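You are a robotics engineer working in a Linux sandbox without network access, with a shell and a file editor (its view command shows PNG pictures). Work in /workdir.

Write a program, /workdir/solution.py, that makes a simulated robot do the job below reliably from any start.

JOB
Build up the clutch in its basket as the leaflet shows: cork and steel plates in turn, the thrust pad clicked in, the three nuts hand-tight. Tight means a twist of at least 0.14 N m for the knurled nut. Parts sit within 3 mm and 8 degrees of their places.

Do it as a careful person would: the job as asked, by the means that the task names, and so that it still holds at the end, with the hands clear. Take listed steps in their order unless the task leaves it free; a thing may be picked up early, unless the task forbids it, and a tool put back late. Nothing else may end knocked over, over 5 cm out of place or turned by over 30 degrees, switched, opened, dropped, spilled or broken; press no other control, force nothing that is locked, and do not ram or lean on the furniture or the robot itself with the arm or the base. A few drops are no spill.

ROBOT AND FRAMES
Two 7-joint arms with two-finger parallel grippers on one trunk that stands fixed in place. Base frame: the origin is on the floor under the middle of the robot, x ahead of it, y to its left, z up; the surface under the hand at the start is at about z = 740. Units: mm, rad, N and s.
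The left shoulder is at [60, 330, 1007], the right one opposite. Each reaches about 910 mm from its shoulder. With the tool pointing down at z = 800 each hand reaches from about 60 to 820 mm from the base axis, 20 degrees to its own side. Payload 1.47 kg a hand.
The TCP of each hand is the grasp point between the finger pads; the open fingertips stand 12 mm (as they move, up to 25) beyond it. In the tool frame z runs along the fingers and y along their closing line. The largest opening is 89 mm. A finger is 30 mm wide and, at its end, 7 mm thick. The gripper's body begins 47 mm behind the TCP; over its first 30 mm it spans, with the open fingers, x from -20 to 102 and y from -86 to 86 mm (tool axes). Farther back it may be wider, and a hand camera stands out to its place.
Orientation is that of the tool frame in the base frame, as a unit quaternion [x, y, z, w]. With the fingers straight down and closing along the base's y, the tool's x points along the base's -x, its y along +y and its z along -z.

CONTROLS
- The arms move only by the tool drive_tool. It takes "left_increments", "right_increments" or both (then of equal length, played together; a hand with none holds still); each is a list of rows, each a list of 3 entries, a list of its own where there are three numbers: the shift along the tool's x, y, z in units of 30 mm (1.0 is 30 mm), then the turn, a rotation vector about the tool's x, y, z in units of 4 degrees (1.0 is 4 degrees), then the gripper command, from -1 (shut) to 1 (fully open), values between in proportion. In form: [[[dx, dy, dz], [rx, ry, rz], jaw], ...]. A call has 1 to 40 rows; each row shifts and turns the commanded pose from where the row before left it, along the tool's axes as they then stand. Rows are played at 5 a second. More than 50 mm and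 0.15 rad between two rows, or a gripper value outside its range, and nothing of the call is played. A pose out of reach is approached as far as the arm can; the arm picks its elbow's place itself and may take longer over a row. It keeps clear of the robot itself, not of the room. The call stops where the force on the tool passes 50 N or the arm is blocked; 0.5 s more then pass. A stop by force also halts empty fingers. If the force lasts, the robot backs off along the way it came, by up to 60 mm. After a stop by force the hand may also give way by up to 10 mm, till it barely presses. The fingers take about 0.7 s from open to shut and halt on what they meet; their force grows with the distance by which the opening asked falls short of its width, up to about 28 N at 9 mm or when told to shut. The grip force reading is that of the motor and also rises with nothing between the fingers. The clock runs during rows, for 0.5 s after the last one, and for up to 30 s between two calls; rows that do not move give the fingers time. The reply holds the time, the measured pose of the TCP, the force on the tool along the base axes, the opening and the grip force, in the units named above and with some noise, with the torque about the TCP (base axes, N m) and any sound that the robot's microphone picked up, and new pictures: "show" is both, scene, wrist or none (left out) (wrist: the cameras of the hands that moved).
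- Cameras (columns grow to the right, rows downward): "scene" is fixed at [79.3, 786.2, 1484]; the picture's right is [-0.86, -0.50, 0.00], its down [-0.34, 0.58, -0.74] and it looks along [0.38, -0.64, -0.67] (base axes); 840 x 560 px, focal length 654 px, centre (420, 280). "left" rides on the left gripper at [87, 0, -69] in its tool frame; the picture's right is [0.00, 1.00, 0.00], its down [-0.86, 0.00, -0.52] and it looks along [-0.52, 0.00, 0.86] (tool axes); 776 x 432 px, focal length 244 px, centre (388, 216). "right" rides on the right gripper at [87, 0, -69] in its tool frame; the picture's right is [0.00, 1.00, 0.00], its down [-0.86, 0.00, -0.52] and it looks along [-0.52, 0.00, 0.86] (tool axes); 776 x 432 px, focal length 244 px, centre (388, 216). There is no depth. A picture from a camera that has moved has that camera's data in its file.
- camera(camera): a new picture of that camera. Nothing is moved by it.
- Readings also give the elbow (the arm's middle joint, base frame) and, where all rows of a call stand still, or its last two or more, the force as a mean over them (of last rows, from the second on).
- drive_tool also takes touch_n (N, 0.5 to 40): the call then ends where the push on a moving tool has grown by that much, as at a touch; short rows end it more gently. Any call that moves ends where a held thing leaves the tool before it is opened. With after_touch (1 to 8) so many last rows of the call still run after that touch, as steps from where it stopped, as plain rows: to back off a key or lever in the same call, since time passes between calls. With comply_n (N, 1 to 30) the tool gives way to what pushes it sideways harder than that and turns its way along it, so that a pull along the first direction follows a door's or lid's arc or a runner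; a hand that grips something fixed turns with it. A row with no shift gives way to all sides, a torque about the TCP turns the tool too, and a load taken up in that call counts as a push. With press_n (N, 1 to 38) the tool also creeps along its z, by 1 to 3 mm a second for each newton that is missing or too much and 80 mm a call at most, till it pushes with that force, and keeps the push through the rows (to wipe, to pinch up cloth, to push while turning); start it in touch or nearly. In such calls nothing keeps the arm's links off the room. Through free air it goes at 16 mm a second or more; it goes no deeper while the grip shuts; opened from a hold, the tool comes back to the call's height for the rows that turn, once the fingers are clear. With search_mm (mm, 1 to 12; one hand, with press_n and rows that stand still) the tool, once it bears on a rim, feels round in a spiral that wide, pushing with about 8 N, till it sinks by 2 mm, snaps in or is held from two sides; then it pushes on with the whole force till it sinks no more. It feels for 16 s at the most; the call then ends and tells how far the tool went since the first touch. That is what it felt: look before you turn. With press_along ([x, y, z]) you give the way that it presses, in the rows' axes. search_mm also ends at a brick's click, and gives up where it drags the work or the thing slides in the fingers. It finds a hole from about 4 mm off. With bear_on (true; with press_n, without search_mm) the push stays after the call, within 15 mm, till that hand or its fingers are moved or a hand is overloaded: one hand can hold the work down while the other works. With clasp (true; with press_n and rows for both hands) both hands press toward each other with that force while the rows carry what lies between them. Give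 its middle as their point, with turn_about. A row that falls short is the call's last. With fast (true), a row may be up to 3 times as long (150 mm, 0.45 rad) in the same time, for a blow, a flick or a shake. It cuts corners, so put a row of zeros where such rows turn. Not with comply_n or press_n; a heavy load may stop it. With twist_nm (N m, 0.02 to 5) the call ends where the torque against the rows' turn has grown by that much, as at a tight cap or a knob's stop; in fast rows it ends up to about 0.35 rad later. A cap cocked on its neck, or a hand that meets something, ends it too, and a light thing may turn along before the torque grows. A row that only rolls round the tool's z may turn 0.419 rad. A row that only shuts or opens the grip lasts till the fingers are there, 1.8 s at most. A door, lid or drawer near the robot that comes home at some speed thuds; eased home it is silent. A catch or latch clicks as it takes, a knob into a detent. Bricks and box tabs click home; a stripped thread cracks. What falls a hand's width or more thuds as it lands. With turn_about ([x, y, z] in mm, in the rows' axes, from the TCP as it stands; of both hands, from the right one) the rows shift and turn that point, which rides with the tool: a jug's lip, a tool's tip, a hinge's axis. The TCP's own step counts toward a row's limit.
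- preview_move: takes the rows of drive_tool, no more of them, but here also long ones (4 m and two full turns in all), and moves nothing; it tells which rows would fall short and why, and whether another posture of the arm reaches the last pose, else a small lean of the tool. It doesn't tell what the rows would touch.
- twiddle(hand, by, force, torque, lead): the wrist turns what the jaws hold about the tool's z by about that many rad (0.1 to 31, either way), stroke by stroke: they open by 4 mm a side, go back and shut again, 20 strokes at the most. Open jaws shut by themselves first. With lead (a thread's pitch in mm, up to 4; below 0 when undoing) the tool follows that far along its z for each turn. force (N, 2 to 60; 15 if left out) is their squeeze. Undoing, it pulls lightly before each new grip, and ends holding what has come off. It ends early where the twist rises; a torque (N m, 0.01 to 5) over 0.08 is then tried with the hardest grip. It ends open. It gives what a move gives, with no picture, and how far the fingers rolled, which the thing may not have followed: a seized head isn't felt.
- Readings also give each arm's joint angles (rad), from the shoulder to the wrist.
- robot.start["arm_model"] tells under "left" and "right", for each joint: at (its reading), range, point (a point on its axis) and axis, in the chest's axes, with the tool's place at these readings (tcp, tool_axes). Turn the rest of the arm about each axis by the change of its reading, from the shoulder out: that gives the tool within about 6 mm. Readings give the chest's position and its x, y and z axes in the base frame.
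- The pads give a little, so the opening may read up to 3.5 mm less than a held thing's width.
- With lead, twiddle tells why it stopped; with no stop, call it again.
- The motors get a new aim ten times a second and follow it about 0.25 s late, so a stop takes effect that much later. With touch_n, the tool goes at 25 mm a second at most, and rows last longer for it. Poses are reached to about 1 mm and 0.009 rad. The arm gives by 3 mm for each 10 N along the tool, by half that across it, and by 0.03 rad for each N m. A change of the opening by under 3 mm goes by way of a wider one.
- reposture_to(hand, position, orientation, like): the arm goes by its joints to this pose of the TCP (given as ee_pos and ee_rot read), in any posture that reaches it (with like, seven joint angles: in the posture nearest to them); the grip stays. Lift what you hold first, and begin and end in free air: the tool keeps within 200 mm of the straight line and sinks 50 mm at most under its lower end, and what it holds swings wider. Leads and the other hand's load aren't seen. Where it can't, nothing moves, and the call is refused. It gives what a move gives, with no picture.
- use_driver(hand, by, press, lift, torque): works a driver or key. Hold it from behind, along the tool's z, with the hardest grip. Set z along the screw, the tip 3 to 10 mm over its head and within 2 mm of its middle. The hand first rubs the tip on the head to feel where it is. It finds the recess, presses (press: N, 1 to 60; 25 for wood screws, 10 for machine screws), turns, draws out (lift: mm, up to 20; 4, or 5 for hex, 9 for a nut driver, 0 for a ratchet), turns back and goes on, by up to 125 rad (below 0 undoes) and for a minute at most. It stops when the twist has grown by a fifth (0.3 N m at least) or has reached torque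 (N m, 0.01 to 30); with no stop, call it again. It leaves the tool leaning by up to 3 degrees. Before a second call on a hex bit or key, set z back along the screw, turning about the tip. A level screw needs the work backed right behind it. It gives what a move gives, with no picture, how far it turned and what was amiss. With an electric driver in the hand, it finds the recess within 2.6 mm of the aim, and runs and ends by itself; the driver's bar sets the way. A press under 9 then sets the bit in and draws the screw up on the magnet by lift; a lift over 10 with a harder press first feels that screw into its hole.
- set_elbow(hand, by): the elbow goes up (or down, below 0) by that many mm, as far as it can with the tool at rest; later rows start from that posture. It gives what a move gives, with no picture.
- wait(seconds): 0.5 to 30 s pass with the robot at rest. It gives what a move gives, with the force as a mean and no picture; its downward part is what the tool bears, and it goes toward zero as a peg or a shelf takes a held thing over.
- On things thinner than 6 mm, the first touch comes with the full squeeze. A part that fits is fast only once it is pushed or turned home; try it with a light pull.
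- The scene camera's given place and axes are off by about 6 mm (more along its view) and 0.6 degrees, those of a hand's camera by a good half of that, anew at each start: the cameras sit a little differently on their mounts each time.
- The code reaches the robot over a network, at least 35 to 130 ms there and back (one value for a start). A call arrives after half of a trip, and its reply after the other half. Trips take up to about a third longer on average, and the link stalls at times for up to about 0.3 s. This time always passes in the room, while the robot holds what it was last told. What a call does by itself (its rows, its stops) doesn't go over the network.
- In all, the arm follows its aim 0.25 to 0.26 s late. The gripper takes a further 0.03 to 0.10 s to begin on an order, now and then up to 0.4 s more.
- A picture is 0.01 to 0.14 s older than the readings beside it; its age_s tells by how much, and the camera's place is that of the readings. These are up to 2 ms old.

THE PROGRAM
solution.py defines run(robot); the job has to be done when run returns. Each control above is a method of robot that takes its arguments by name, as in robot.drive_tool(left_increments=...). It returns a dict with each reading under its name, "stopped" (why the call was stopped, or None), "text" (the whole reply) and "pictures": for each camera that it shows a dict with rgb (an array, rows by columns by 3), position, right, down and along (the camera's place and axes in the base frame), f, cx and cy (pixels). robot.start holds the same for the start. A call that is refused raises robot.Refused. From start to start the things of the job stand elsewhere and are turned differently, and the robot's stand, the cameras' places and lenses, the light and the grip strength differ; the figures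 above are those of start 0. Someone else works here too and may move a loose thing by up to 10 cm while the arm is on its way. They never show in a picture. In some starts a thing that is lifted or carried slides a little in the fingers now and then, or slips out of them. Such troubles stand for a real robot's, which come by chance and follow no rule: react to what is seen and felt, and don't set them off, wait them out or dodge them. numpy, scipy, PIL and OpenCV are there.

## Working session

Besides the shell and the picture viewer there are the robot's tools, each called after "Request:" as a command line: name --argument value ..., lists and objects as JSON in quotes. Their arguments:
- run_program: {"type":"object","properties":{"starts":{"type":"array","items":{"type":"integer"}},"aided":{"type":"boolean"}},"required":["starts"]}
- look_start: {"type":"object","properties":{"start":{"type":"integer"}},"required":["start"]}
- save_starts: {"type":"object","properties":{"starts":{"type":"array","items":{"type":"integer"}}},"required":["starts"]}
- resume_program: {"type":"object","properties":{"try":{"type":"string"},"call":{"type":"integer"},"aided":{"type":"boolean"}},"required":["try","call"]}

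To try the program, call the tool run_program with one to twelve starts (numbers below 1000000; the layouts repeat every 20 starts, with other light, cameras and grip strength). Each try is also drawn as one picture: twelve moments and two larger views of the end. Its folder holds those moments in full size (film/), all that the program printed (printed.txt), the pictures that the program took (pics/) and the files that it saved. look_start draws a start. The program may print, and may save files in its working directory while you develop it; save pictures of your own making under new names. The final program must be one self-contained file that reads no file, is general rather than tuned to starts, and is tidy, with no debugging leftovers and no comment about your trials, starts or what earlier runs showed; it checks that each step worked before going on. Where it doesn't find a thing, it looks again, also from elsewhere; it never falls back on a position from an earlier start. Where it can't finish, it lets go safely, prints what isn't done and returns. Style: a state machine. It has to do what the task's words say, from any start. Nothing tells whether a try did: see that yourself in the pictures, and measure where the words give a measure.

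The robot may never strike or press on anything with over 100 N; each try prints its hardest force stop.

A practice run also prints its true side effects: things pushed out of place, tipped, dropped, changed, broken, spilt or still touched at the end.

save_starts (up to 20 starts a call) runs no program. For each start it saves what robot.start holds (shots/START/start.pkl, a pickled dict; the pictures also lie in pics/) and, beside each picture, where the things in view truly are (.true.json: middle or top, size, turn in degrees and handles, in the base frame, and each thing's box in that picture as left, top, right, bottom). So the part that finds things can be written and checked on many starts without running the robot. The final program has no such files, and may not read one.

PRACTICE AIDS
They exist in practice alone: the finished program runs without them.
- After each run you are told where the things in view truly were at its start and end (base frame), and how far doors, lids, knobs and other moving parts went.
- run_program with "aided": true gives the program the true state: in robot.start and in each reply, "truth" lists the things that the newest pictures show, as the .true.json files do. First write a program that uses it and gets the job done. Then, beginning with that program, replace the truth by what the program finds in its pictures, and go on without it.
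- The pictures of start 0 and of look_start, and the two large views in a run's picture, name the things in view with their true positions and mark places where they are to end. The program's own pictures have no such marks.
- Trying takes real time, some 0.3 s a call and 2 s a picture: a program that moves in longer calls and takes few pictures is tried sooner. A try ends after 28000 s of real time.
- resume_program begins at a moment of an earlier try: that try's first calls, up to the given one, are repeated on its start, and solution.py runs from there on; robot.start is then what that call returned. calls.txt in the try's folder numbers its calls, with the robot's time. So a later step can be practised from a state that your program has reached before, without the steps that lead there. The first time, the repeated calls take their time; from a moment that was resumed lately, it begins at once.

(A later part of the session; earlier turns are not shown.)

```bash
cd /workdir/dev; ls; wc -l src/*.py; cat mk.sh dm.sh lg.sh; cat d.py dbg.py; cat src/a_base.py
```

```text
cal0.npy
cal1.py
d.py
dbg.py
dm.sh
dv.py
lg.sh
m1.py
m2.py
m3.py
mk.sh
mont.py
mounts.pkl
s1.py
s2.py
s3.py
show.py
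src
src_old
t.py
x1.py
x2.py
x3.py
x4.py
x5.py
x6.py
xlib.py
xvis.py
  234 src/a_base.py
   85 src/b_view.py
   66 src/c_spot.py
  154 src/d_fit.py
  160 src/d_models.py
  217 src/e_room.py
   92 src/f_grips.py
  367 src/g_job.py
 1375 total
#!/bin/bash
# mk.sh [extra dev file]: builds solution.py
cd /workdir/dev; if [ -z "$1" ]; then cat src/*.py > ../solution.py; else cat src/*.py dbg.py $1 > ../solution.py; fi; python3 -m py_compile ../solution.py
#!/bin/bash
# dm.sh [stop step] [resume state file]
cd /workdir/dev; R=None; [ -n "$2" ] && R="'$(ls /workdir/runs/$2)'"
sed "s|%STOP%|${1:-99}|; s|%RESUME%|$R|" d.py > /tmp/d_now.py; ./mk.sh /tmp/d_now.py; echo $R
#!/bin/bash
# lg.sh run [from] [to]: compact log
awk -v a=${2:-0} -v b=${3:-99999} '/^[0-9]/{n=$1} n>=a&&n<=b' /workdir/runs/$1/log.txt | grep -v " camera {" | sed -E 's/reposture_to \{hand: (.)[a-z]*\}/rp \1/; s/drv \{(l|r)[a-z]*: /\1{/; s/ t[0-9.]+ p/ /; s/touch_n: /T/; s/ypr//; s/press_along: \[[^]]*\]//; s/turn_about: \[[^]]*\]//; s/ call [0-9]+//' | cut -c1-${W:-260}

import time, functools, traceback
STOP=%STOP%; RESUME=%RESUME%
def _wrap(owner,name,show):
    g=owner if isinstance(owner,dict) else None
    f=g[name] if g else getattr(owner,name)
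    @functools.wraps(f)
    def w(*a,**k):
        r=f(*a,**k); LOG.note(name,*show(r,a)); return r
    if g: g[name]=w
    else: setattr(owner,name,w)
def P(p): return 'None' if p is None else '%s yaw %.1f tilt %.1f'%(np.round(p.pos,1).tolist(),p.yaw,p.tilt)
_wrap(globals(),'measure_large',lambda r,a:(a[1].name,P(r[0]),r[1]))
_wrap(globals(),'measure_small',lambda r,a:(a[1].name,P(r)))
_wrap(globals(),'calibrate',lambda r,a:(r,a[1].mount))
_wrap(globals(),'find_parts',lambda r,a:([(p.kind.name[:4],int(p.pos[0]),int(p.pos[1])) for p in r],))
_wrap(Clutch,'follow',lambda r,a:(r,P(a[0].basket),P(a[0].hub)))
_fit=fit
def fit(views,model,pose,*a,**k):
    r=_fit(views,model,pose,*a,**k)
    if len(views)==1: LOG.note('fit1 d',pose.rot.T@(r[0].pos-pose.pos) if 0 else r[0].pos-pose.pos,turn_of(r[0].rot@pose.rot.T),r[1])
    return r
class Pk(pickle.Pickler):
    def persistent_id(s,o):
        if o is LOG: return 'robot'
        if isinstance(o,Kind): return 'K'+o.name
        if isinstance(o,View): return 'view'
        if isinstance(o,Pose): return ('pose',o.pos.tolist(),o.rot.tolist())
        if isinstance(o,Post): return ('post',o.centre.tolist(),float(o.radius),float(o.top))
        if isinstance(o,Grip): return ('grip',float(o.cost),o.pos.tolist(),o.rot.tolist(),o.width,o.ready)
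        if isinstance(o,type) and o.__name__ in ('Job','Arm','Chain','Room','Clutch','Part'): return 'C'+o.__name__
class Up(pickle.Unpickler):
    def persistent_load(s,i):
        if i=='robot': return LOG
        if i=='view': return None
        if i[0]=='pose': return Pose(np.array(i[1]),np.array(i[2]))
        if i[0]=='post': return Post(np.array(i[1]),i[2],i[3])
        if i[0]=='grip': return Grip(i[1],np.array(i[2]),np.array(i[3]),i[4],i[5])
        if i[0]=='K': return [k for k in KINDS if k.name==i[1:]][0]
        return globals()[i[1:]]
def _state(name):
    f=getattr(Job,name)
    @functools.wraps(f)
    def w(self,*a,**k):
        if name=='choose' and self.clutch.done>=STOP: return None
        extra=''
        if name=='grasp': g=self.grip; extra='cost %.1f ready %s'%(g.cost,g.ready)
        LOG.note('==',name,'step',self.clutch.done,'call',LOG.n,extra)
        if name not in ('overview',):
            with open('st%04d_%s.pk'%(LOG.n,name),'wb') as fh: Pk(fh).dump(self)
        return f(self,*a,**k)
    setattr(Job,name,w)
for _n,_f in list(vars(Job).items()):
    if callable(_f) and _f.__code__.co_argcount==1 and not _n.startswith('_') and _n not in ('run',): _state(_n)
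_print=print
def print(*a): _print(*a); LOG.note('!!',*a)
def run(robot):
    global LOG
    LOG=Logged(robot)
    if RESUME:
        old=Up(open(RESUME,'rb')).load(); job=Job(LOG)
        for k,v in vars(old).items(): setattr(job,k,v)
        LOG.n=int(RESUME.split('/st')[-1][:4]); job.overview=getattr(job,RESUME.split('/st')[-1][5:-3]); job.views=[]
    else: job=Job(LOG)
    job.run()


# ======================= dev only =======================
import pickle, os
class Logged:
    def __init__(s,r): s.r=r; s.start=r.start; s.Refused=r.Refused; s.n=0; s.f=open('log.txt','w'); s.truth=None
    def note(s,*a):
        s.f.write('# '+' '.join(str(np.round(np.array(x,float),2).tolist()).replace(', ',',') if isinstance(x,(np.ndarray,float)) else str(x) for x in a)+'\n'); s.f.flush()
    def __getattr__(s,name):
        def call(**k):
            try: o=getattr(s.r,name)(**k)
            except s.Refused as e:
                s.f.write(f'REFUSED {name} {e}\n'); s.f.flush(); raise
            s.n+=1; s.truth=o.get('truth')
            h='right' if ('right_increments' in k or 'right' in (k.get('hand'),k.get('camera'))) else 'left'
            kk={a:(len(b) if 'incr' in a else b) for a,b in k.items() if a not in('like','position','orientation')}
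            line=f'{s.n} {name} {kk}'
            if h+'_ee_pos' in o and name!='camera':
                e=Rotation.from_matrix(Rotation.from_quat(o[h+'_ee_rot']).as_matrix()@TOOL_DOWN.T).as_euler('ZYX',degrees=True).round(1)+0
                line+=f" t{o['t']} p{o[h+'_ee_pos']} ypr{e.tolist()} f{o[h+'_wrist_force']} w{o[h+'_gripper_width']}"
            ex=[l for l in o['text'].split('\n') if l.strip() and not l.startswith(('left_','right_','chest','t:','left joints','right joints','hardest','stops so'))]
            ex=' | '.join(ex).replace("the force on the tool changed by as much as was asked; the commanded pose now lies on the row's line, as far along as the tool got",'TOUCH')
            s.f.write(line.replace("'",'').replace('_increments','').replace('drive_tool','drv').replace(', ',',')+(' | '+ex if name!='camera' and ex else '')+'\n'); s.f.flush()
            return o
        return call
def keep(view,name,truth=None):
    pickle.dump(dict(view.picture,tp=view.tool_pos,tR=view.tool_rot,w=view.opening,side=view.arm.side,mount=view.arm.mount,cast=view.arm.cast,truth=truth),open(name+'.pkl','wb'))
_look=Arm.look
def look(self):
    v=_look(self); v.n=self.robot.n; keep(v,f'v{v.n:04d}',self.robot.truth); return v
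Arm.look=look
"""Builds up the clutch in its basket as the leaflet shows.

The hand cameras find and measure every part. The left arm assembles; the right arm
brings over what the left cannot reach. Lengths are in mm, angles in degrees.
"""
import itertools
import math
from collections import namedtuple
from functools import cached_property

import cv2
import numpy as np
from scipy.ndimage import minimum_filter1d
from scipy.optimize import least_squares
from scipy.spatial.transform import Rotation

# ---------------------------------------------------------------- geometry

UP = np.array([0.0, 0.0, 1.0])
TOOL_DOWN = np.diag([-1.0, 1.0, -1.0])
CAMERA_IN_TOOL = np.array([86.65, 0.0, -69.2])
CAMERA_PITCH = 31.13
FULL_OPEN = 89.0


def turn(vector):
    """Rotation matrix of a rotation vector given in degrees."""
    return cv2.Rodrigues(np.radians(np.asarray(vector, float)))[0]


def turn_of(matrix):
    """Rotation vector, in degrees, of a rotation matrix."""
    return np.degrees(Rotation.from_matrix(matrix).as_rotvec())


def spin(angle):
    return turn([0, 0, angle])


def tool_down(yaw, lean=0.0):
    """Tool axes with the camera on the side yaw + 180; lean swings the fingertips toward yaw."""
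    return spin(yaw) @ turn([0, -lean, 0]) @ TOOL_DOWN


def heading(angle):
    return np.array([math.cos(math.radians(angle)), math.sin(math.radians(angle)), 0.0])


def bearing(vector):
    return math.degrees(math.atan2(vector[1], vector[0]))


def wrap(angle, period=360.0):
    return (angle + period / 2) % period - period / 2


def at_height(point, z):
    return np.array([point[0], point[1], z], float)


def apart(a, b):
    """Distance on the level."""
    return math.hypot(a[0] - b[0], a[1] - b[1])


def unit(vector):
    return vector / np.linalg.norm(vector, axis=-1, keepdims=True)


def tip_length(width):
    """How far the fingertips stand beyond the TCP at this opening."""
    return math.sqrt(55 ** 2 - (width / 2 - 9) ** 2) - 29.8


class Trouble(Exception):
    """A step did not work as it should."""


# ---------------------------------------------------------------- arms


class Chain:
    """Kinematics of one arm, with the upper arm's roll kept at zero so that the elbow stays in."""

    def __init__(self, start, side):
        model = start["arm_model"][side]
        chest, axes = np.array(start["chest position"]), np.array(start["chest axes"])
        self.readings = np.array(model["at"])
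        self.limits = np.array(model["range"])
        self.points = np.array(model["point"]) @ axes + chest
        self.axes = unit(np.array(model["axis"]) @ axes)
        self.tcp = np.array(model["tcp"]) @ axes + chest
        self.tool = (np.array(model["tool_axes"]) @ axes).T
        self.shoulder = self.points[0]

    def forward(self, joints):
        rot, shift, points, axes = np.eye(3), np.zeros(3), [], []
        for point, axis, angle in zip(self.points, self.axes, joints - self.readings):
            points.append(rot @ point + shift)
            axes.append(rot @ axis)
            rot = rot @ cv2.Rodrigues(axis * angle)[0]
            shift = points[-1] - rot @ point
        return rot @ self.tcp + shift, rot @ self.tool, np.array(points), np.array(axes)

    def solve(self, pos, rot, wrist=(0.0, 1.1)):
        """Joint angles for a pose, or None where it is out of easy reach."""
        swing = math.radians(bearing(pos - self.shoulder)) * self.axes[0][2]
        joints = np.array([swing, 0.3, 0.0, 1.5, *wrist, 0.0])
        _, first, _, axes = self.forward(joints)
        joints[6] = np.radians(turn_of(rot @ first.T)) @ axes[6]
        moving = [0, 1, 3, 4, 5, 6]
        for _ in range(30):
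            now, now_rot, points, axes = self.forward(joints)
            miss = np.r_[pos - now, 300 * np.radians(turn_of(rot @ now_rot.T))]
            if np.linalg.norm(miss) < 0.1:
                joints[[4, 6]] = wrap(joints[[4, 6]], 2 * math.pi)
                inside = (joints > self.limits[:, 0] + 0.1) & (joints < self.limits[:, 1] - 0.1)
                unfolded = 0.75 < joints[3] < 2.98 and apart(points[6], self.shoulder) > 225
                return joints if inside.all() and unfolded else None
            slope = np.vstack([np.cross(axes, now - points).T, 300 * axes.T])[:, moving]
            step = np.linalg.solve(slope.T @ slope + 100 * np.eye(6), slope.T @ miss)
            joints[moving] += step * min(1.0, 0.5 / np.abs(step).max())
        return None

    def reach(self, pos, rot):
        """Like solve, but also tries the wrist bent sideways for a tool that leans far."""
        for wrist in [(0.0, 1.1)] + [(1.2, 1.5), (-1.2, 1.5)] * int(rot[2, 2] > -0.8):
            joints = self.solve(pos, rot, wrist)
            if joints is not None:
                return joints
        return None


class Arm:
    """One arm: its latest readings, the pose it was told to hold, and its camera's calibration."""

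    def __init__(self, robot, side):
        self.robot, self.side, self.sign = robot, side, 1 if side == "left" else -1
        self.chain = Chain(robot.start, side)
        self.bias = np.zeros(3)
        self.read(robot.start)
        self.aim, self.aim_rot, self.opening = self.pos, self.rot, self.width
        self.mount, self.cast = np.zeros(6), np.zeros(2)
        self.load = np.zeros((0, 3))

    def shape(self):
        """Points on the hand and on what it holds, in the tool frame."""
        return np.vstack([hand_shape(self.width), self.load])

    def read(self, reply):
        self.pos = np.array(reply[self.side + "_ee_pos"]) + self.bias
        self.rot = Rotation.from_quat(reply[self.side + "_ee_rot"]).as_matrix()
        self.force = np.array(reply[self.side + "_wrist_force"], float)
        self.width = reply[self.side + "_gripper_width"]
        self.joints = np.array(reply[self.side + "_joint angles"], float)
        self.stopped, self.text = reply["stopped"], reply["text"]

    def row(self, shift=(0, 0, 0), roll=(0, 0, 0)):
        jaw = float(np.clip(2 * self.opening / FULL_OPEN - 1, -1, 1))
        return [[float(v) / 30 for v in shift], [float(v) / 4 for v in roll], jaw]

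    def play(self, rows, **options):
        self.read(self.robot.drive_tool(**{self.side + "_increments": rows}, **options))

    def move(self, pos, rot=None, step=30.0, **options):
        """Goes along a straight line; tells whether it got to the end."""
        pos, rot = np.array(pos, float), self.aim_rot if rot is None else rot
        way, roll = pos - self.aim, turn_of(self.aim_rot.T @ rot)
        count = max(1, math.ceil(np.linalg.norm(way) / step), math.ceil(np.linalg.norm(roll) / 7))
        rows = [self.row((self.aim_rot @ turn(roll * i / count)).T @ way / count, roll / count)
                for i in range(count)]
        for first in range(0, count, 40):
            self.play(rows[first:first + 40], **options)
            if self.stopped:
                break
        if self.stopped and "row's line" in self.stopped:
            self.aim = self.aim + unit(way) * ((self.pos - self.aim) @ unit(way))
        elif self.stopped:
            self.aim, self.aim_rot = self.pos, self.rot
        else:
            self.aim, self.aim_rot = pos, rot
        return not self.stopped

    def feel(self, pos, force=3.0):
        """Goes slowly toward a place until something is touched; tells how much of the way is left."""
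        way = unit(pos - self.aim)
        self.move(pos, step=5, touch_n=force)
        return (pos - self.pos) @ way

    def press(self, force, rows, **options):
        """Plays rows while pushing down."""
        self.play(rows, press_n=force, press_along=(self.aim_rot.T @ -UP).tolist(), **options)
        self.aim, self.aim_rot = self.pos, self.rot

    def wiggle(self, force, pivot, angle, shift):
        """Pushes down while rocking about an upright axis through the pivot and circling a little."""
        phases = np.linspace(0, 4 * math.pi, 25)
        size = np.sin(phases / 4)
        path = np.c_[shift * size * np.cos(1.5 * phases), shift * size * np.sin(1.5 * phases), 0 * size]
        steps = zip(np.diff(path, axis=0) @ self.aim_rot, np.outer(np.diff(angle * np.sin(phases)), self.aim_rot[2]))
        about = self.aim_rot.T @ (at_height(pivot, self.aim[2]) - self.aim)
        self.press(force, [self.row(*step) for step in steps], turn_about=about.tolist())

    def settle(self, pos, rot=None, within=0.4, tries=6):
        """Goes to a pose and trims away what the readings show to be left over."""
        self.move(pos, rot)
        for _ in range(tries):
            miss = self.pos - pos
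            if self.stopped or (np.linalg.norm(miss[:2]) < within and abs(miss[2]) < 2 * within):
                break
            self.aim = self.aim + miss * (0.9 if np.linalg.norm(miss) > 1.5 else 0.65)
            self.move(pos)

    def reposture(self, pos, rot, joints):
        """Swings to a pose by the joints; tells whether the robot took the order."""
        try:
            self.read(self.robot.reposture_to(
                hand=self.side, position=[float(v) for v in pos],
                orientation=Rotation.from_matrix(rot).as_quat().tolist(), like=joints.tolist()))
        except self.robot.Refused:
            return False
        self.aim, self.aim_rot = (self.pos, self.rot) if self.stopped else (np.array(pos, float), rot)
        return True

    def set_opening(self, opening, rows=1):
        self.opening = opening
        self.play([self.row()] * rows)

    def look(self):
        view = View(self.robot.camera(camera=self.side)["pictures"][self.side], self)
        offset = 0.3 * np.clip(view.tool_pos - self.pos, -1, 1)
        self.bias, self.pos = self.bias + offset, self.pos + offset
        return view
```

```bash
cd /workdir/dev; cat src/g_job.py src/f_grips.py
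```

```text
# ---------------------------------------------------------------- the clutch

STEPS = [WASHER, HUB] + [CORK_PLATE, STEEL_PLATE] * 3 + [CORK_PLATE, PRESSURE_PLATE, PAD] + [SPRING] * 3 + [NUT] * 3
# heights over the board: of each step's seat, of the tight spots on the way there, and of the approach
SEATS = [35.5, 38, 41.5, 44.5, 46.5, 49.5, 51.5, 54.5, 56.5, 59.5, 71.5] + [67.5] * 3 + [96] * 3
GATES = {WASHER: (50,), HUB: (67, 58), CORK_PLATE: (67,), STEEL_PLATE: (67,), PRESSURE_PLATE: (98, 85),
         PAD: (79.5,), SPRING: (98,), NUT: (98,)}
HOVER = 112.0
STUD_ENDS = repeat(3, arc(2.85, 57.6, 13, centre=(STUD_RING, 0), gap=0.5), post(STUD_RING, 3, 52, 57), first=60)


class Clutch:
    """The assembly so far: how many steps are done, and how the basket and the hub stand."""

    def __init__(self):
        self.done = 0
        self.basket = self.hub = None

    @property
    def next_kind(self):
        return STEPS[self.done]

    def has(self, kind):
        return kind in STEPS[:self.done]

    def centre(self, height):
        return self.basket.pos + UP * height

    def stud(self, index):
        return self.hub.point(heading(60 + 120 * index) * STUD_RING)

    def posts(self):
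        """The assembly as the hands pass it by."""
        return [Post(self.basket.pos, 60, self.centre(66)[2])] + [
            Post(self.basket.pos, 31, self.centre(97)[2])] * self.has(HUB)

    def inner_posts(self):
        """What stands in the fingers' way within the assembly, the place of the next part left out."""
        posts, count = [], STEPS[:self.done].count
        for index in range(3 * self.has(HUB)):
            if self.next_kind not in (SPRING, NUT) or index != count(self.next_kind):
                posts.append(Post(self.stud(index), 9.5 if index < count(NUT) else 4, self.centre(96)[2]))
                posts += [Post(self.stud(index), 7, self.centre(88)[2])] * (index < count(SPRING))
        return posts + [Post(self.basket.pos, 8.4, self.centre(86.5)[2])] * self.has(PAD)

    def seats(self):
        """The poses in which the next part fits."""
        kind, place = self.next_kind, self.centre(SEATS[self.done])
        if kind in (SPRING, NUT):
            place = at_height(self.stud(STEPS[:self.done].count(kind)), place[2])
        first = self.hub.yaw if kind in (STEEL_PLATE, PRESSURE_PLATE) else self.basket.yaw
        period = 10 if kind in SMALL + (WASHER,) else MODELS[kind].period
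        return [Pose(place, spin(first + angle)) for angle in range(0, 360, period)]

    def follow(self, views):
        """Measures the basket and the hub anew; tells whether they stand near where they were."""
        basket, share = fit(views, RIM, self.basket, (3, 2, 1.5))
        if share < 0.5 or apart(basket.pos, self.basket.pos) > 3:
            return False
        self.basket = Pose(at_height(basket.pos, self.basket.pos[2]), basket.rot)
        if self.hub is not None:
            edges = STUD_ENDS if self.has(PRESSURE_PLATE) else np.vstack([DRUM, STUDS])
            hub = scan(views, edges, Pose(self.centre(SEATS[1]), self.hub.rot), spins(-12, 12.1, 1))
            self.hub, share = fit(views, edges, hub, (2, 1.5))
        return share > 0.3


# ---------------------------------------------------------------- the job


class Job:
    """A state machine: each state is a method that returns the next state."""

    def __init__(self, robot):
        self.robot = robot
        self.left, self.right = Arm(robot, "left"), Arm(robot, "right")
        self.room, self.clutch = Room(), Clutch()
        self.arm = self.left
        self.part = self.pose = self.held = self.grip = None
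        self.views, self.stands, self.blocked = [], [], []
        self.troubles = 0

    def run(self):
        state = self.overview
        while state:
            try:
                state = state()
            except (Trouble, self.robot.Refused) as trouble:
                print("trouble:", trouble)
                return

    def use(self, arm):
        """Gives the table to one arm."""
        if arm is not self.arm:
            self.room.park(self.arm)
        self.arm = arm

    def arm_for(self, pos):
        left, right = (apart(pos, arm.chain.shoulder) for arm in (self.left, self.right))
        return self.left if (left < 680 and pos[1] > -165) or left < right else self.right

    # ------------------------------------------------------------ getting to know the table

    def overview(self):
        self.room.park(self.right)
        if not self.room.travel(self.left, np.array([380.0, 100.0, 1050.0]), tool_down(0)):
            raise Trouble("the left hand cannot get over the table")
        view = self.left.look()
        self.left.cast = colour_cast([view])
        self.room.chart([view])
        return self.survey

    def survey(self):
        room, self.views = self.room, []
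        for arm, lines in ((self.left, (0, 200, 380)), (self.right, (-190, -390))):
            self.use(arm)
            self.views += sweep(room, arm, room.board.pos[1] + np.array(lines))
        room.chart(self.views)
        room.parts = find_parts(room, self.views, [BASKET] + STEPS[self.clutch.done:])
        return self.calibrate

    def calibrate(self):
        plates = [part for part in self.room.parts if part.kind is STEEL_PLATE]
        plates.sort(key=lambda part: max(apart(part.pos, arm.chain.shoulder) for arm in (self.left, self.right)))
        for arm in (self.right, self.left):
            self.use(arm)
            if not any(calibrate(self.room, arm, plate) for plate in plates):
                raise Trouble("the %s camera could not be calibrated" % arm.side)
        for view in self.views:
            view.remount(view.arm.mount)
        self.room.chart(self.views)
        return self.find_basket

    def find_basket(self):
        part = next((part for part in self.room.parts if part.kind is BASKET), None)
        if part is None:
            raise Trouble("the basket is not in sight")
        part.pos = at_height(part.pos, self.room.board_top)
        views = self.room.circle(self.left, part.pos + UP * 55, 145)
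        basket, share = measure_large(views, BASKET, part.pos)
        if share < 0.5:
            raise Trouble("the basket could not be measured")
        if key_contrast(views, basket) < 0:
            basket = basket.moved((0, 0, 0, 60))
        self.room.parts.remove(part)
        self.room.table = basket.pos[2] - BOARD_HEIGHT
        self.clutch.basket = basket
        return self.choose

    # ------------------------------------------------------------ taking a part

    def choose(self):
        self.room.fixed = self.clutch.posts()
        if self.clutch.done == len(STEPS):
            return self.finish
        parts = [part for part in self.room.parts if part.kind is self.clutch.next_kind]
        if not parts:
            raise Trouble("no %s is in sight" % self.clutch.next_kind.name)
        self.part = min(parts, key=lambda part: apart(part.pos, self.left.chain.shoulder))
        return self.examine

    def measure(self, views, kind, guess):
        if kind in SMALL:
            floors = np.array([self.room.table, self.room.board_top])
            return measure_small(views, kind, guess + UP * kind.height / 2, floors)
        pose, share = measure_large(views, kind, guess)
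        return pose if share > 0.5 else None

    def examine(self):
        part, kind = self.part, self.part.kind
        self.use(self.arm_for(part.pos))
        self.arm.set_opening(FULL_OPEN)
        stand = (135, 0.7) if kind in SMALL else (145, 0.36)
        self.views = self.room.circle(self.arm, part.pos + UP * kind.height / 2, *stand)
        self.pose = self.measure(self.views, kind, part.pos) if len(self.views) > 1 else None
        if self.pose is None:
            raise Trouble("the %s is not where it was seen" % kind.name)
        part.pos = self.pose.point(UP * kind.height / 2) - UP * kind.height / 2
        self.blocked = []
        return self.approach

    def approach(self):
        arm = self.arm
        for grip in find_grips(self.room, self.views, self.part, self.pose):
            if any(np.linalg.norm(turn_of(rot.T @ grip.rot)) < 25 for rot in self.blocked):
                continue
            if arm.chain.reach(grip.pos, grip.rot) is None:
                continue
            if any(self.room.travel(arm, grip.pos + UP * rise, grip.rot) for rise in (30, 50, 75, 100)):
                self.grip = grip
                return self.grasp
        raise Trouble("no grip on the %s is within reach" % self.part.kind.name)

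    def grasp(self):
        arm, grip, kind, above = self.arm, self.grip, self.part.kind, self.arm.aim
        arm.set_opening(grip.width + PLAY)
        near = grip.pos + UP * min(above[2] - grip.pos[2], 16 if kind in SMALL + (HUB, PRESSURE_PLATE) else 8)
        if arm.feel(near) < 1.5:
            arm.settle(near)
            arm.feel(grip.pos)
        if arm.pos[2] > grip.pos[2] + 1.5 + HOLDS[kind].spare / 3:
            arm.move(above)
            self.blocked.append(grip.rot)
            return self.approach
        arm.settle(grip.pos)
        arm.set_opening(0, rows=2)
        if not -4 < arm.width - grip.width < 2.5:
            raise Trouble("the grip on the %s is %.0f mm wide" % (kind.name, arm.width))
        held = self.pose.within(arm.pos, arm.rot)
        out = math.copysign(HOLDS[kind].out, held.pos[1])
        self.held = Pose(held.pos + (0, out - held.point(UP * kind.height / 2)[1], 0), held.rot)
        arm.load = outline_points(kind, self.held)
        self.room.parts.remove(self.part)
        if kind in RINGS and self.pose.pos[2] > self.room.board_top + 5:
            self.stands.append(self.pose.pos)
        arm.move(grip.pos + UP * 8, step=4)
        arm.move(at_height(above, max(above[2], grip.pos[2] + 40)), step=15)
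        return self.carry if grip.ready and arm is self.left else self.set_down

    def let_go(self, rise):
        arm = self.arm
        arm.set_opening(self.grip.width + 7, rows=3)
        self.held, arm.load = None, np.zeros((0, 3))
        arm.move(arm.aim + UP * 6, step=3)
        arm.move(at_height(arm.aim, max(rise, arm.aim[2])), step=15)

    # ------------------------------------------------------------ putting it where it can be taken well

    def set_down(self):
        arm, room, kind, held = self.arm, self.room, self.part.kind, self.held
        spots = [at_height(stand, room.board_top) if kind in SMALL else stand for stand in self.stands]
        spots = [spot for spot in spots if self.arm_for(spot) is self.left
                 and gap_to(room.posts(), spot[None]) > max(kind.outer + 8, 30)]
        spots.sort(key=lambda spot: abs(apart(spot, self.left.chain.shoulder) - 520))
        middle = held.point(UP * kind.height / 2)
        if kind in SMALL:
            turns = [(tool_down(yaw, lean), height) for _, lean, height in set_downs(kind, held, self.grip.width)[::2]
                     for yaw in range(0, 360, 15)]
        else:
            turns = [(spin(yaw) @ held.rot.T, -(held.rot.T @ held.pos)[2]) for yaw in range(0, 360, 15)]
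            turns.sort(key=lambda pair: abs(pair[0][1, 1]))
        for (rot, height), spot in itertools.product(turns, spots):
            pos = at_height(spot - rot @ middle, spot[2] + height)
            points = arm.shape() @ rot.T + pos
            if min(gap_to(room.posts(), points), room.off_leaflet(points)) < 8 or arm.chain.reach(pos, rot) is None:
                continue
            if room.travel(arm, pos + UP * 30, rot):
                arm.move(pos + UP * 6, step=8)
                arm.feel(pos - UP * 4, force=2)
                self.let_go(pos[2] + 45)
                self.part.pos = spot
                room.parts.append(self.part)
                return self.examine
        raise Trouble("there is no place to put the %s down" % kind.name)

    # ------------------------------------------------------------ fitting it

    def tool_for(self, seat):
        """The tool's pose that puts the held part on a seat."""
        rot = seat.rot @ self.held.rot.T
        return seat.pos - rot @ self.held.pos, rot

    def carry(self):
        arm, clutch, options = self.left, self.clutch, []
        fingers = hand_shape(self.grip.width + 4)
        for index, seat in enumerate(clutch.seats()):
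            pos, rot = self.tool_for(seat)
            pos = pos + UP * (GATES[self.part.kind][0] - SEATS[clutch.done]) * (self.part.kind in RINGS)
            joints = arm.chain.reach(pos, rot)
            if joints is not None:
                points = fingers @ rot.T + pos
                gap = min(gap_to(clutch.inner_posts(), points), self.room.off_leaflet(points) - 10, 4)
                options.append((0.3 * abs(joints[6]) - gap, index, pos, rot))
        for _, self.seat_index, pos, rot in sorted(options, key=lambda option: option[0]):
            above = at_height(pos, clutch.centre(HOVER)[2] - (rot @ self.held.pos)[2])
            if self.room.travel(arm, above, rot):
                return self.sight_in
        raise Trouble("the %s cannot be brought over the basket" % self.part.kind.name)

    def sight_in(self):
        arm, kind = self.left, self.part.kind
        view = arm.look()
        if kind not in SMALL:
            guess = self.held.beyond(view.tool_pos, view.tool_rot)
            pose, share = fit([view], MODELS[kind].edges, guess, (4, 2, 1.5), tipping=True)
            self.held = pose.within(view.tool_pos, view.tool_rot)
        return self.lower

    def lower(self):
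        arm, clutch, kind = self.left, self.clutch, self.part.kind
        pos, rot = self.tool_for(clutch.seats()[self.seat_index])
        arm.settle(at_height(pos, arm.aim[2]), rot)
        for gate in GATES[kind]:
            near = pos + UP * (gate - SEATS[clutch.done])
            if arm.feel(near) > 1.5:
                break
            arm.settle(near)
        if kind in RINGS:
            self.let_go(clutch.centre(HOVER + 25)[2])
            return self.tamp
        self.goal = pos
        return self.click_in if kind is PAD else self.screw_on if kind is NUT else self.seat

    def seat(self):
        arm, goal = self.left, self.goal
        arm.feel(goal - UP * 2, force=4)
        if arm.pos[2] > goal[2] + 1.2:
            arm.press(10, [arm.row()] * 2, search_mm=3)
        if arm.pos[2] > goal[2] + 1.2:
            arm.wiggle(8, self.held.beyond(arm.pos, arm.rot).pos, 5, 1)
        if arm.pos[2] > goal[2] + 1.2:
            raise Trouble("the %s stays %.0f mm over its seat" % (self.part.kind.name, arm.pos[2] - goal[2]))
        if self.part.kind is HUB:
            self.clutch.hub = self.held.beyond(arm.pos, arm.rot)
        self.let_go(self.clutch.centre(HOVER + 25)[2])
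        return self.inspect

    def tamp(self):
        arm, clutch = self.left, self.clutch
        arm.opening = 72
        goal = clutch.centre(SEATS[clutch.done] + self.part.kind.height + tip_length(72))
        arm.settle(at_height(goal, arm.aim[2]))
        arm.move(clutch.centre(72 + tip_length(72)), step=10)
        arm.feel(goal - UP * 2, force=5)
        if arm.pos[2] > goal[2] + 1.2:
            arm.wiggle(6, goal, 4, 1.5)
        if arm.pos[2] > goal[2] + 1.2:
            raise Trouble("the %s stays %.0f mm over its seat" % (self.part.kind.name, arm.pos[2] - goal[2]))
        arm.move(clutch.centre(HOVER + 25), step=15)
        return self.inspect

    def click_in(self):
        arm = self.left
        arm.press(25, [arm.row()] * 2, search_mm=3)
        if arm.pos[2] > self.goal[2] + 1.2:
            raise Trouble("the thrust pad stays %.0f mm over its seat" % (arm.pos[2] - self.goal[2]))
        self.let_go(self.clutch.centre(HOVER + 25)[2])
        return self.inspect

    def screw_on(self):
        arm = self.left
        arm.feel(self.goal - UP * 3, force=3)
        for _ in range(6):
            arm.read(self.robot.twiddle(hand="left", by=25, force=15, torque=0.2, lead=1))
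        arm.aim, arm.aim_rot = arm.pos, arm.rot
        self.let_go(self.clutch.centre(HOVER + 25)[2])
        return self.inspect

    def inspect(self):
        clutch = self.clutch
        clutch.done, self.troubles = clutch.done + 1, 0
        self.room.fixed = clutch.posts()
        self.left.set_opening(FULL_OPEN)
        views = self.room.circle(self.left, clutch.centre(65), 140, sides=(90, 270))
        if not clutch.follow(views):
            raise Trouble("the clutch is not where it stood")
        return self.choose

    def finish(self):
        self.room.park(self.arm)
        print("The clutch is built up.")


def run(robot):
    Job(robot).run()


# ---------------------------------------------------------------- choosing a grip

# A hold, in the part's frame: the first closing line's direction and the angle to the next; how far out
# along that line and how high the fingertips go, and how much higher they may stay; the level of the
# part's own flange; the width held; and the sideways offsets that leave the fingers room in the clutch.
Hold = namedtuple("Hold", "first period out height spare flange width offsets")
HOLDS = {
    WASHER: Hold(0, 15, 0, -1.5, 3, -99, 42, (0,)),
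    HUB: Hold(30, 60, 0, 11, 3, 4, 67.8, (0,)),
    CORK_PLATE: Hold(0, 60, 43.6, -2, 3.5, -99, 22.8, (0,)),
    STEEL_PLATE: Hold(0, 60, 40.3, -2, 3, -99, 17.3, (0,)),
    PRESSURE_PLATE: Hold(-30, 120, 0, 9.5, 4, 8, 16.8, (9.5,)),
    PAD: Hold(0, 15, 0, 8, 2, -99, 16, (9.5,)),
    SPRING: Hold(0, 15, 0, 11, 3, -99, 14, (5, 0, 9.5)),
    NUT: Hold(0, 15, 0, 6, 1, -99, 19, (0,)),
}
RINGS = (CORK_PLATE, STEEL_PLATE)
PLAY = 13.0  # by how much the fingers stand wider than a part on their way in
Grip = namedtuple("Grip", "cost pos rot width ready")
LEANS = np.arange(-78, 41, 2)
UPS_IN_TOOL = np.array([tool_down(0, lean)[2] for lean in LEANS])


def toppled(kind, pose):
    return kind in SMALL and pose.tilt > 12


def set_downs(kind, held, width):
    """The leans at which a held small part touches down first, as (its tilt, lean, TCP height), best first."""
    lowest = UPS_IN_TOOL @ held.point(UP * kind.height / 2) - extent(kind, held.axis[None], -UPS_IN_TOOL)[0]
    tips, *links = finger_shape(width)
    clear = (((tips @ UPS_IN_TOOL.T).min(0) > lowest + 0.5)
             & ((np.vstack(links + [BODY]) @ UPS_IN_TOOL.T).min(0) > lowest + 9))
    upright = np.clip(UPS_IN_TOOL @ held.axis, -1, 1)
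    tilts = np.degrees(np.arccos(upright if kind is PAD else np.abs(upright)))
    return sorted(zip(tilts[clear], LEANS[clear], -lowest[clear]))


def doubtful(room, views, points):
    """The share of the points through which no view shows bare board or mat."""
    colours = np.array([view.colours_at(points) for view in views])
    free = (colours == MAT).any(0) | ((colours == WOOD).any(0) & (points[:, 2] > room.board_top))
    return 1 - free.mean()


def find_grips(room, views, part, pose):
    """All grips on a part that leave the hand clear, the best first."""
    kind, frame, hold = part.kind, pose, HOLDS[part.kind]
    if toppled(kind, pose):
        frame = Pose(pose.point(UP * (10.5 if kind is PAD else kind.height / 2)), spin(bearing(pose.axis) + 90))
        hold = Hold(0, 15 if pose.tilt > 168 else 180, 0, -4.5, 2.5, -99, hold.width, ())
    offsets = (0,) if kind in RINGS + (HUB,) else (0, 5, -5, 9.5, -9.5, 12, -12)
    hand = np.vstack([hand_shape(hold.width), hand_shape(hold.width + PLAY)])
    tip = finger_shape(hold.width + PLAY)[0]
    tips = both_sides(tip[tip[:, 2] == tip[:, 2].max()])
    posts, grips = [post for post in room.posts(part) if apart(post.centre, pose.pos) < 250], []
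    for angle, side, lean, offset in itertools.product(
            range(hold.first, hold.first + 360, hold.period), (90, -90), (0, 12, -12, 24, -24, 36, -36), offsets):
        if offset < 0 and hold.period == 15:
            continue
        rot = frame.rot @ tool_down(angle + side, lean)
        pos = (frame.point(heading(angle) * hold.out + UP * hold.height)
               - rot @ (offset * np.sign(side), 0, tip_length(hold.width)))
        points = hand @ rot.T + pos
        lift = max(0, (room.ground(points) + 1 - points[:, 2]).max(),
                   hold.flange + 1.5 - ((points - frame.pos) @ frame.axis).min())
        if lift > hold.spare:
            continue
        pos, points = pos + lift * frame.axis, points + lift * frame.axis
        gap = min(gap_to(posts, points), room.off_leaflet(points) + 3)
        if gap < 0:
            continue
        ready = lean == 0 and offset in hold.offsets
        cost = (hold.offsets.index(offset) if ready else 20 + abs(offset) / 6) + abs(lean) / 4 + max(0, 8 - gap)
        if kind not in (HUB, PRESSURE_PLATE):
            cost += 150 * doubtful(room, views, tips @ rot.T + pos)
        if hold.height < 0 and kind not in SMALL:
            cost += 8 * abs(rot[:, 1] @ room.board.rot[:, 1])
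        if kind in SMALL and not ready:
            ways = set_downs(kind, pose.within(pos, rot), hold.width)
            cost += ways[0][0] if ways else math.inf
        if cost < math.inf:
            grips.append(Grip(cost, pos, rot, hold.width, ready))
    return sorted(grips, key=lambda grip: grip.cost)


def outline_points(kind, pose):
    """Points round a part, for keeping it clear while it is carried."""
    return np.vstack([pose.point(arc(kind.outer + 6 * (kind is CORK_PLATE), z, 0, gap=8)[:, :3])
                      for z in (0, kind.height)])
```

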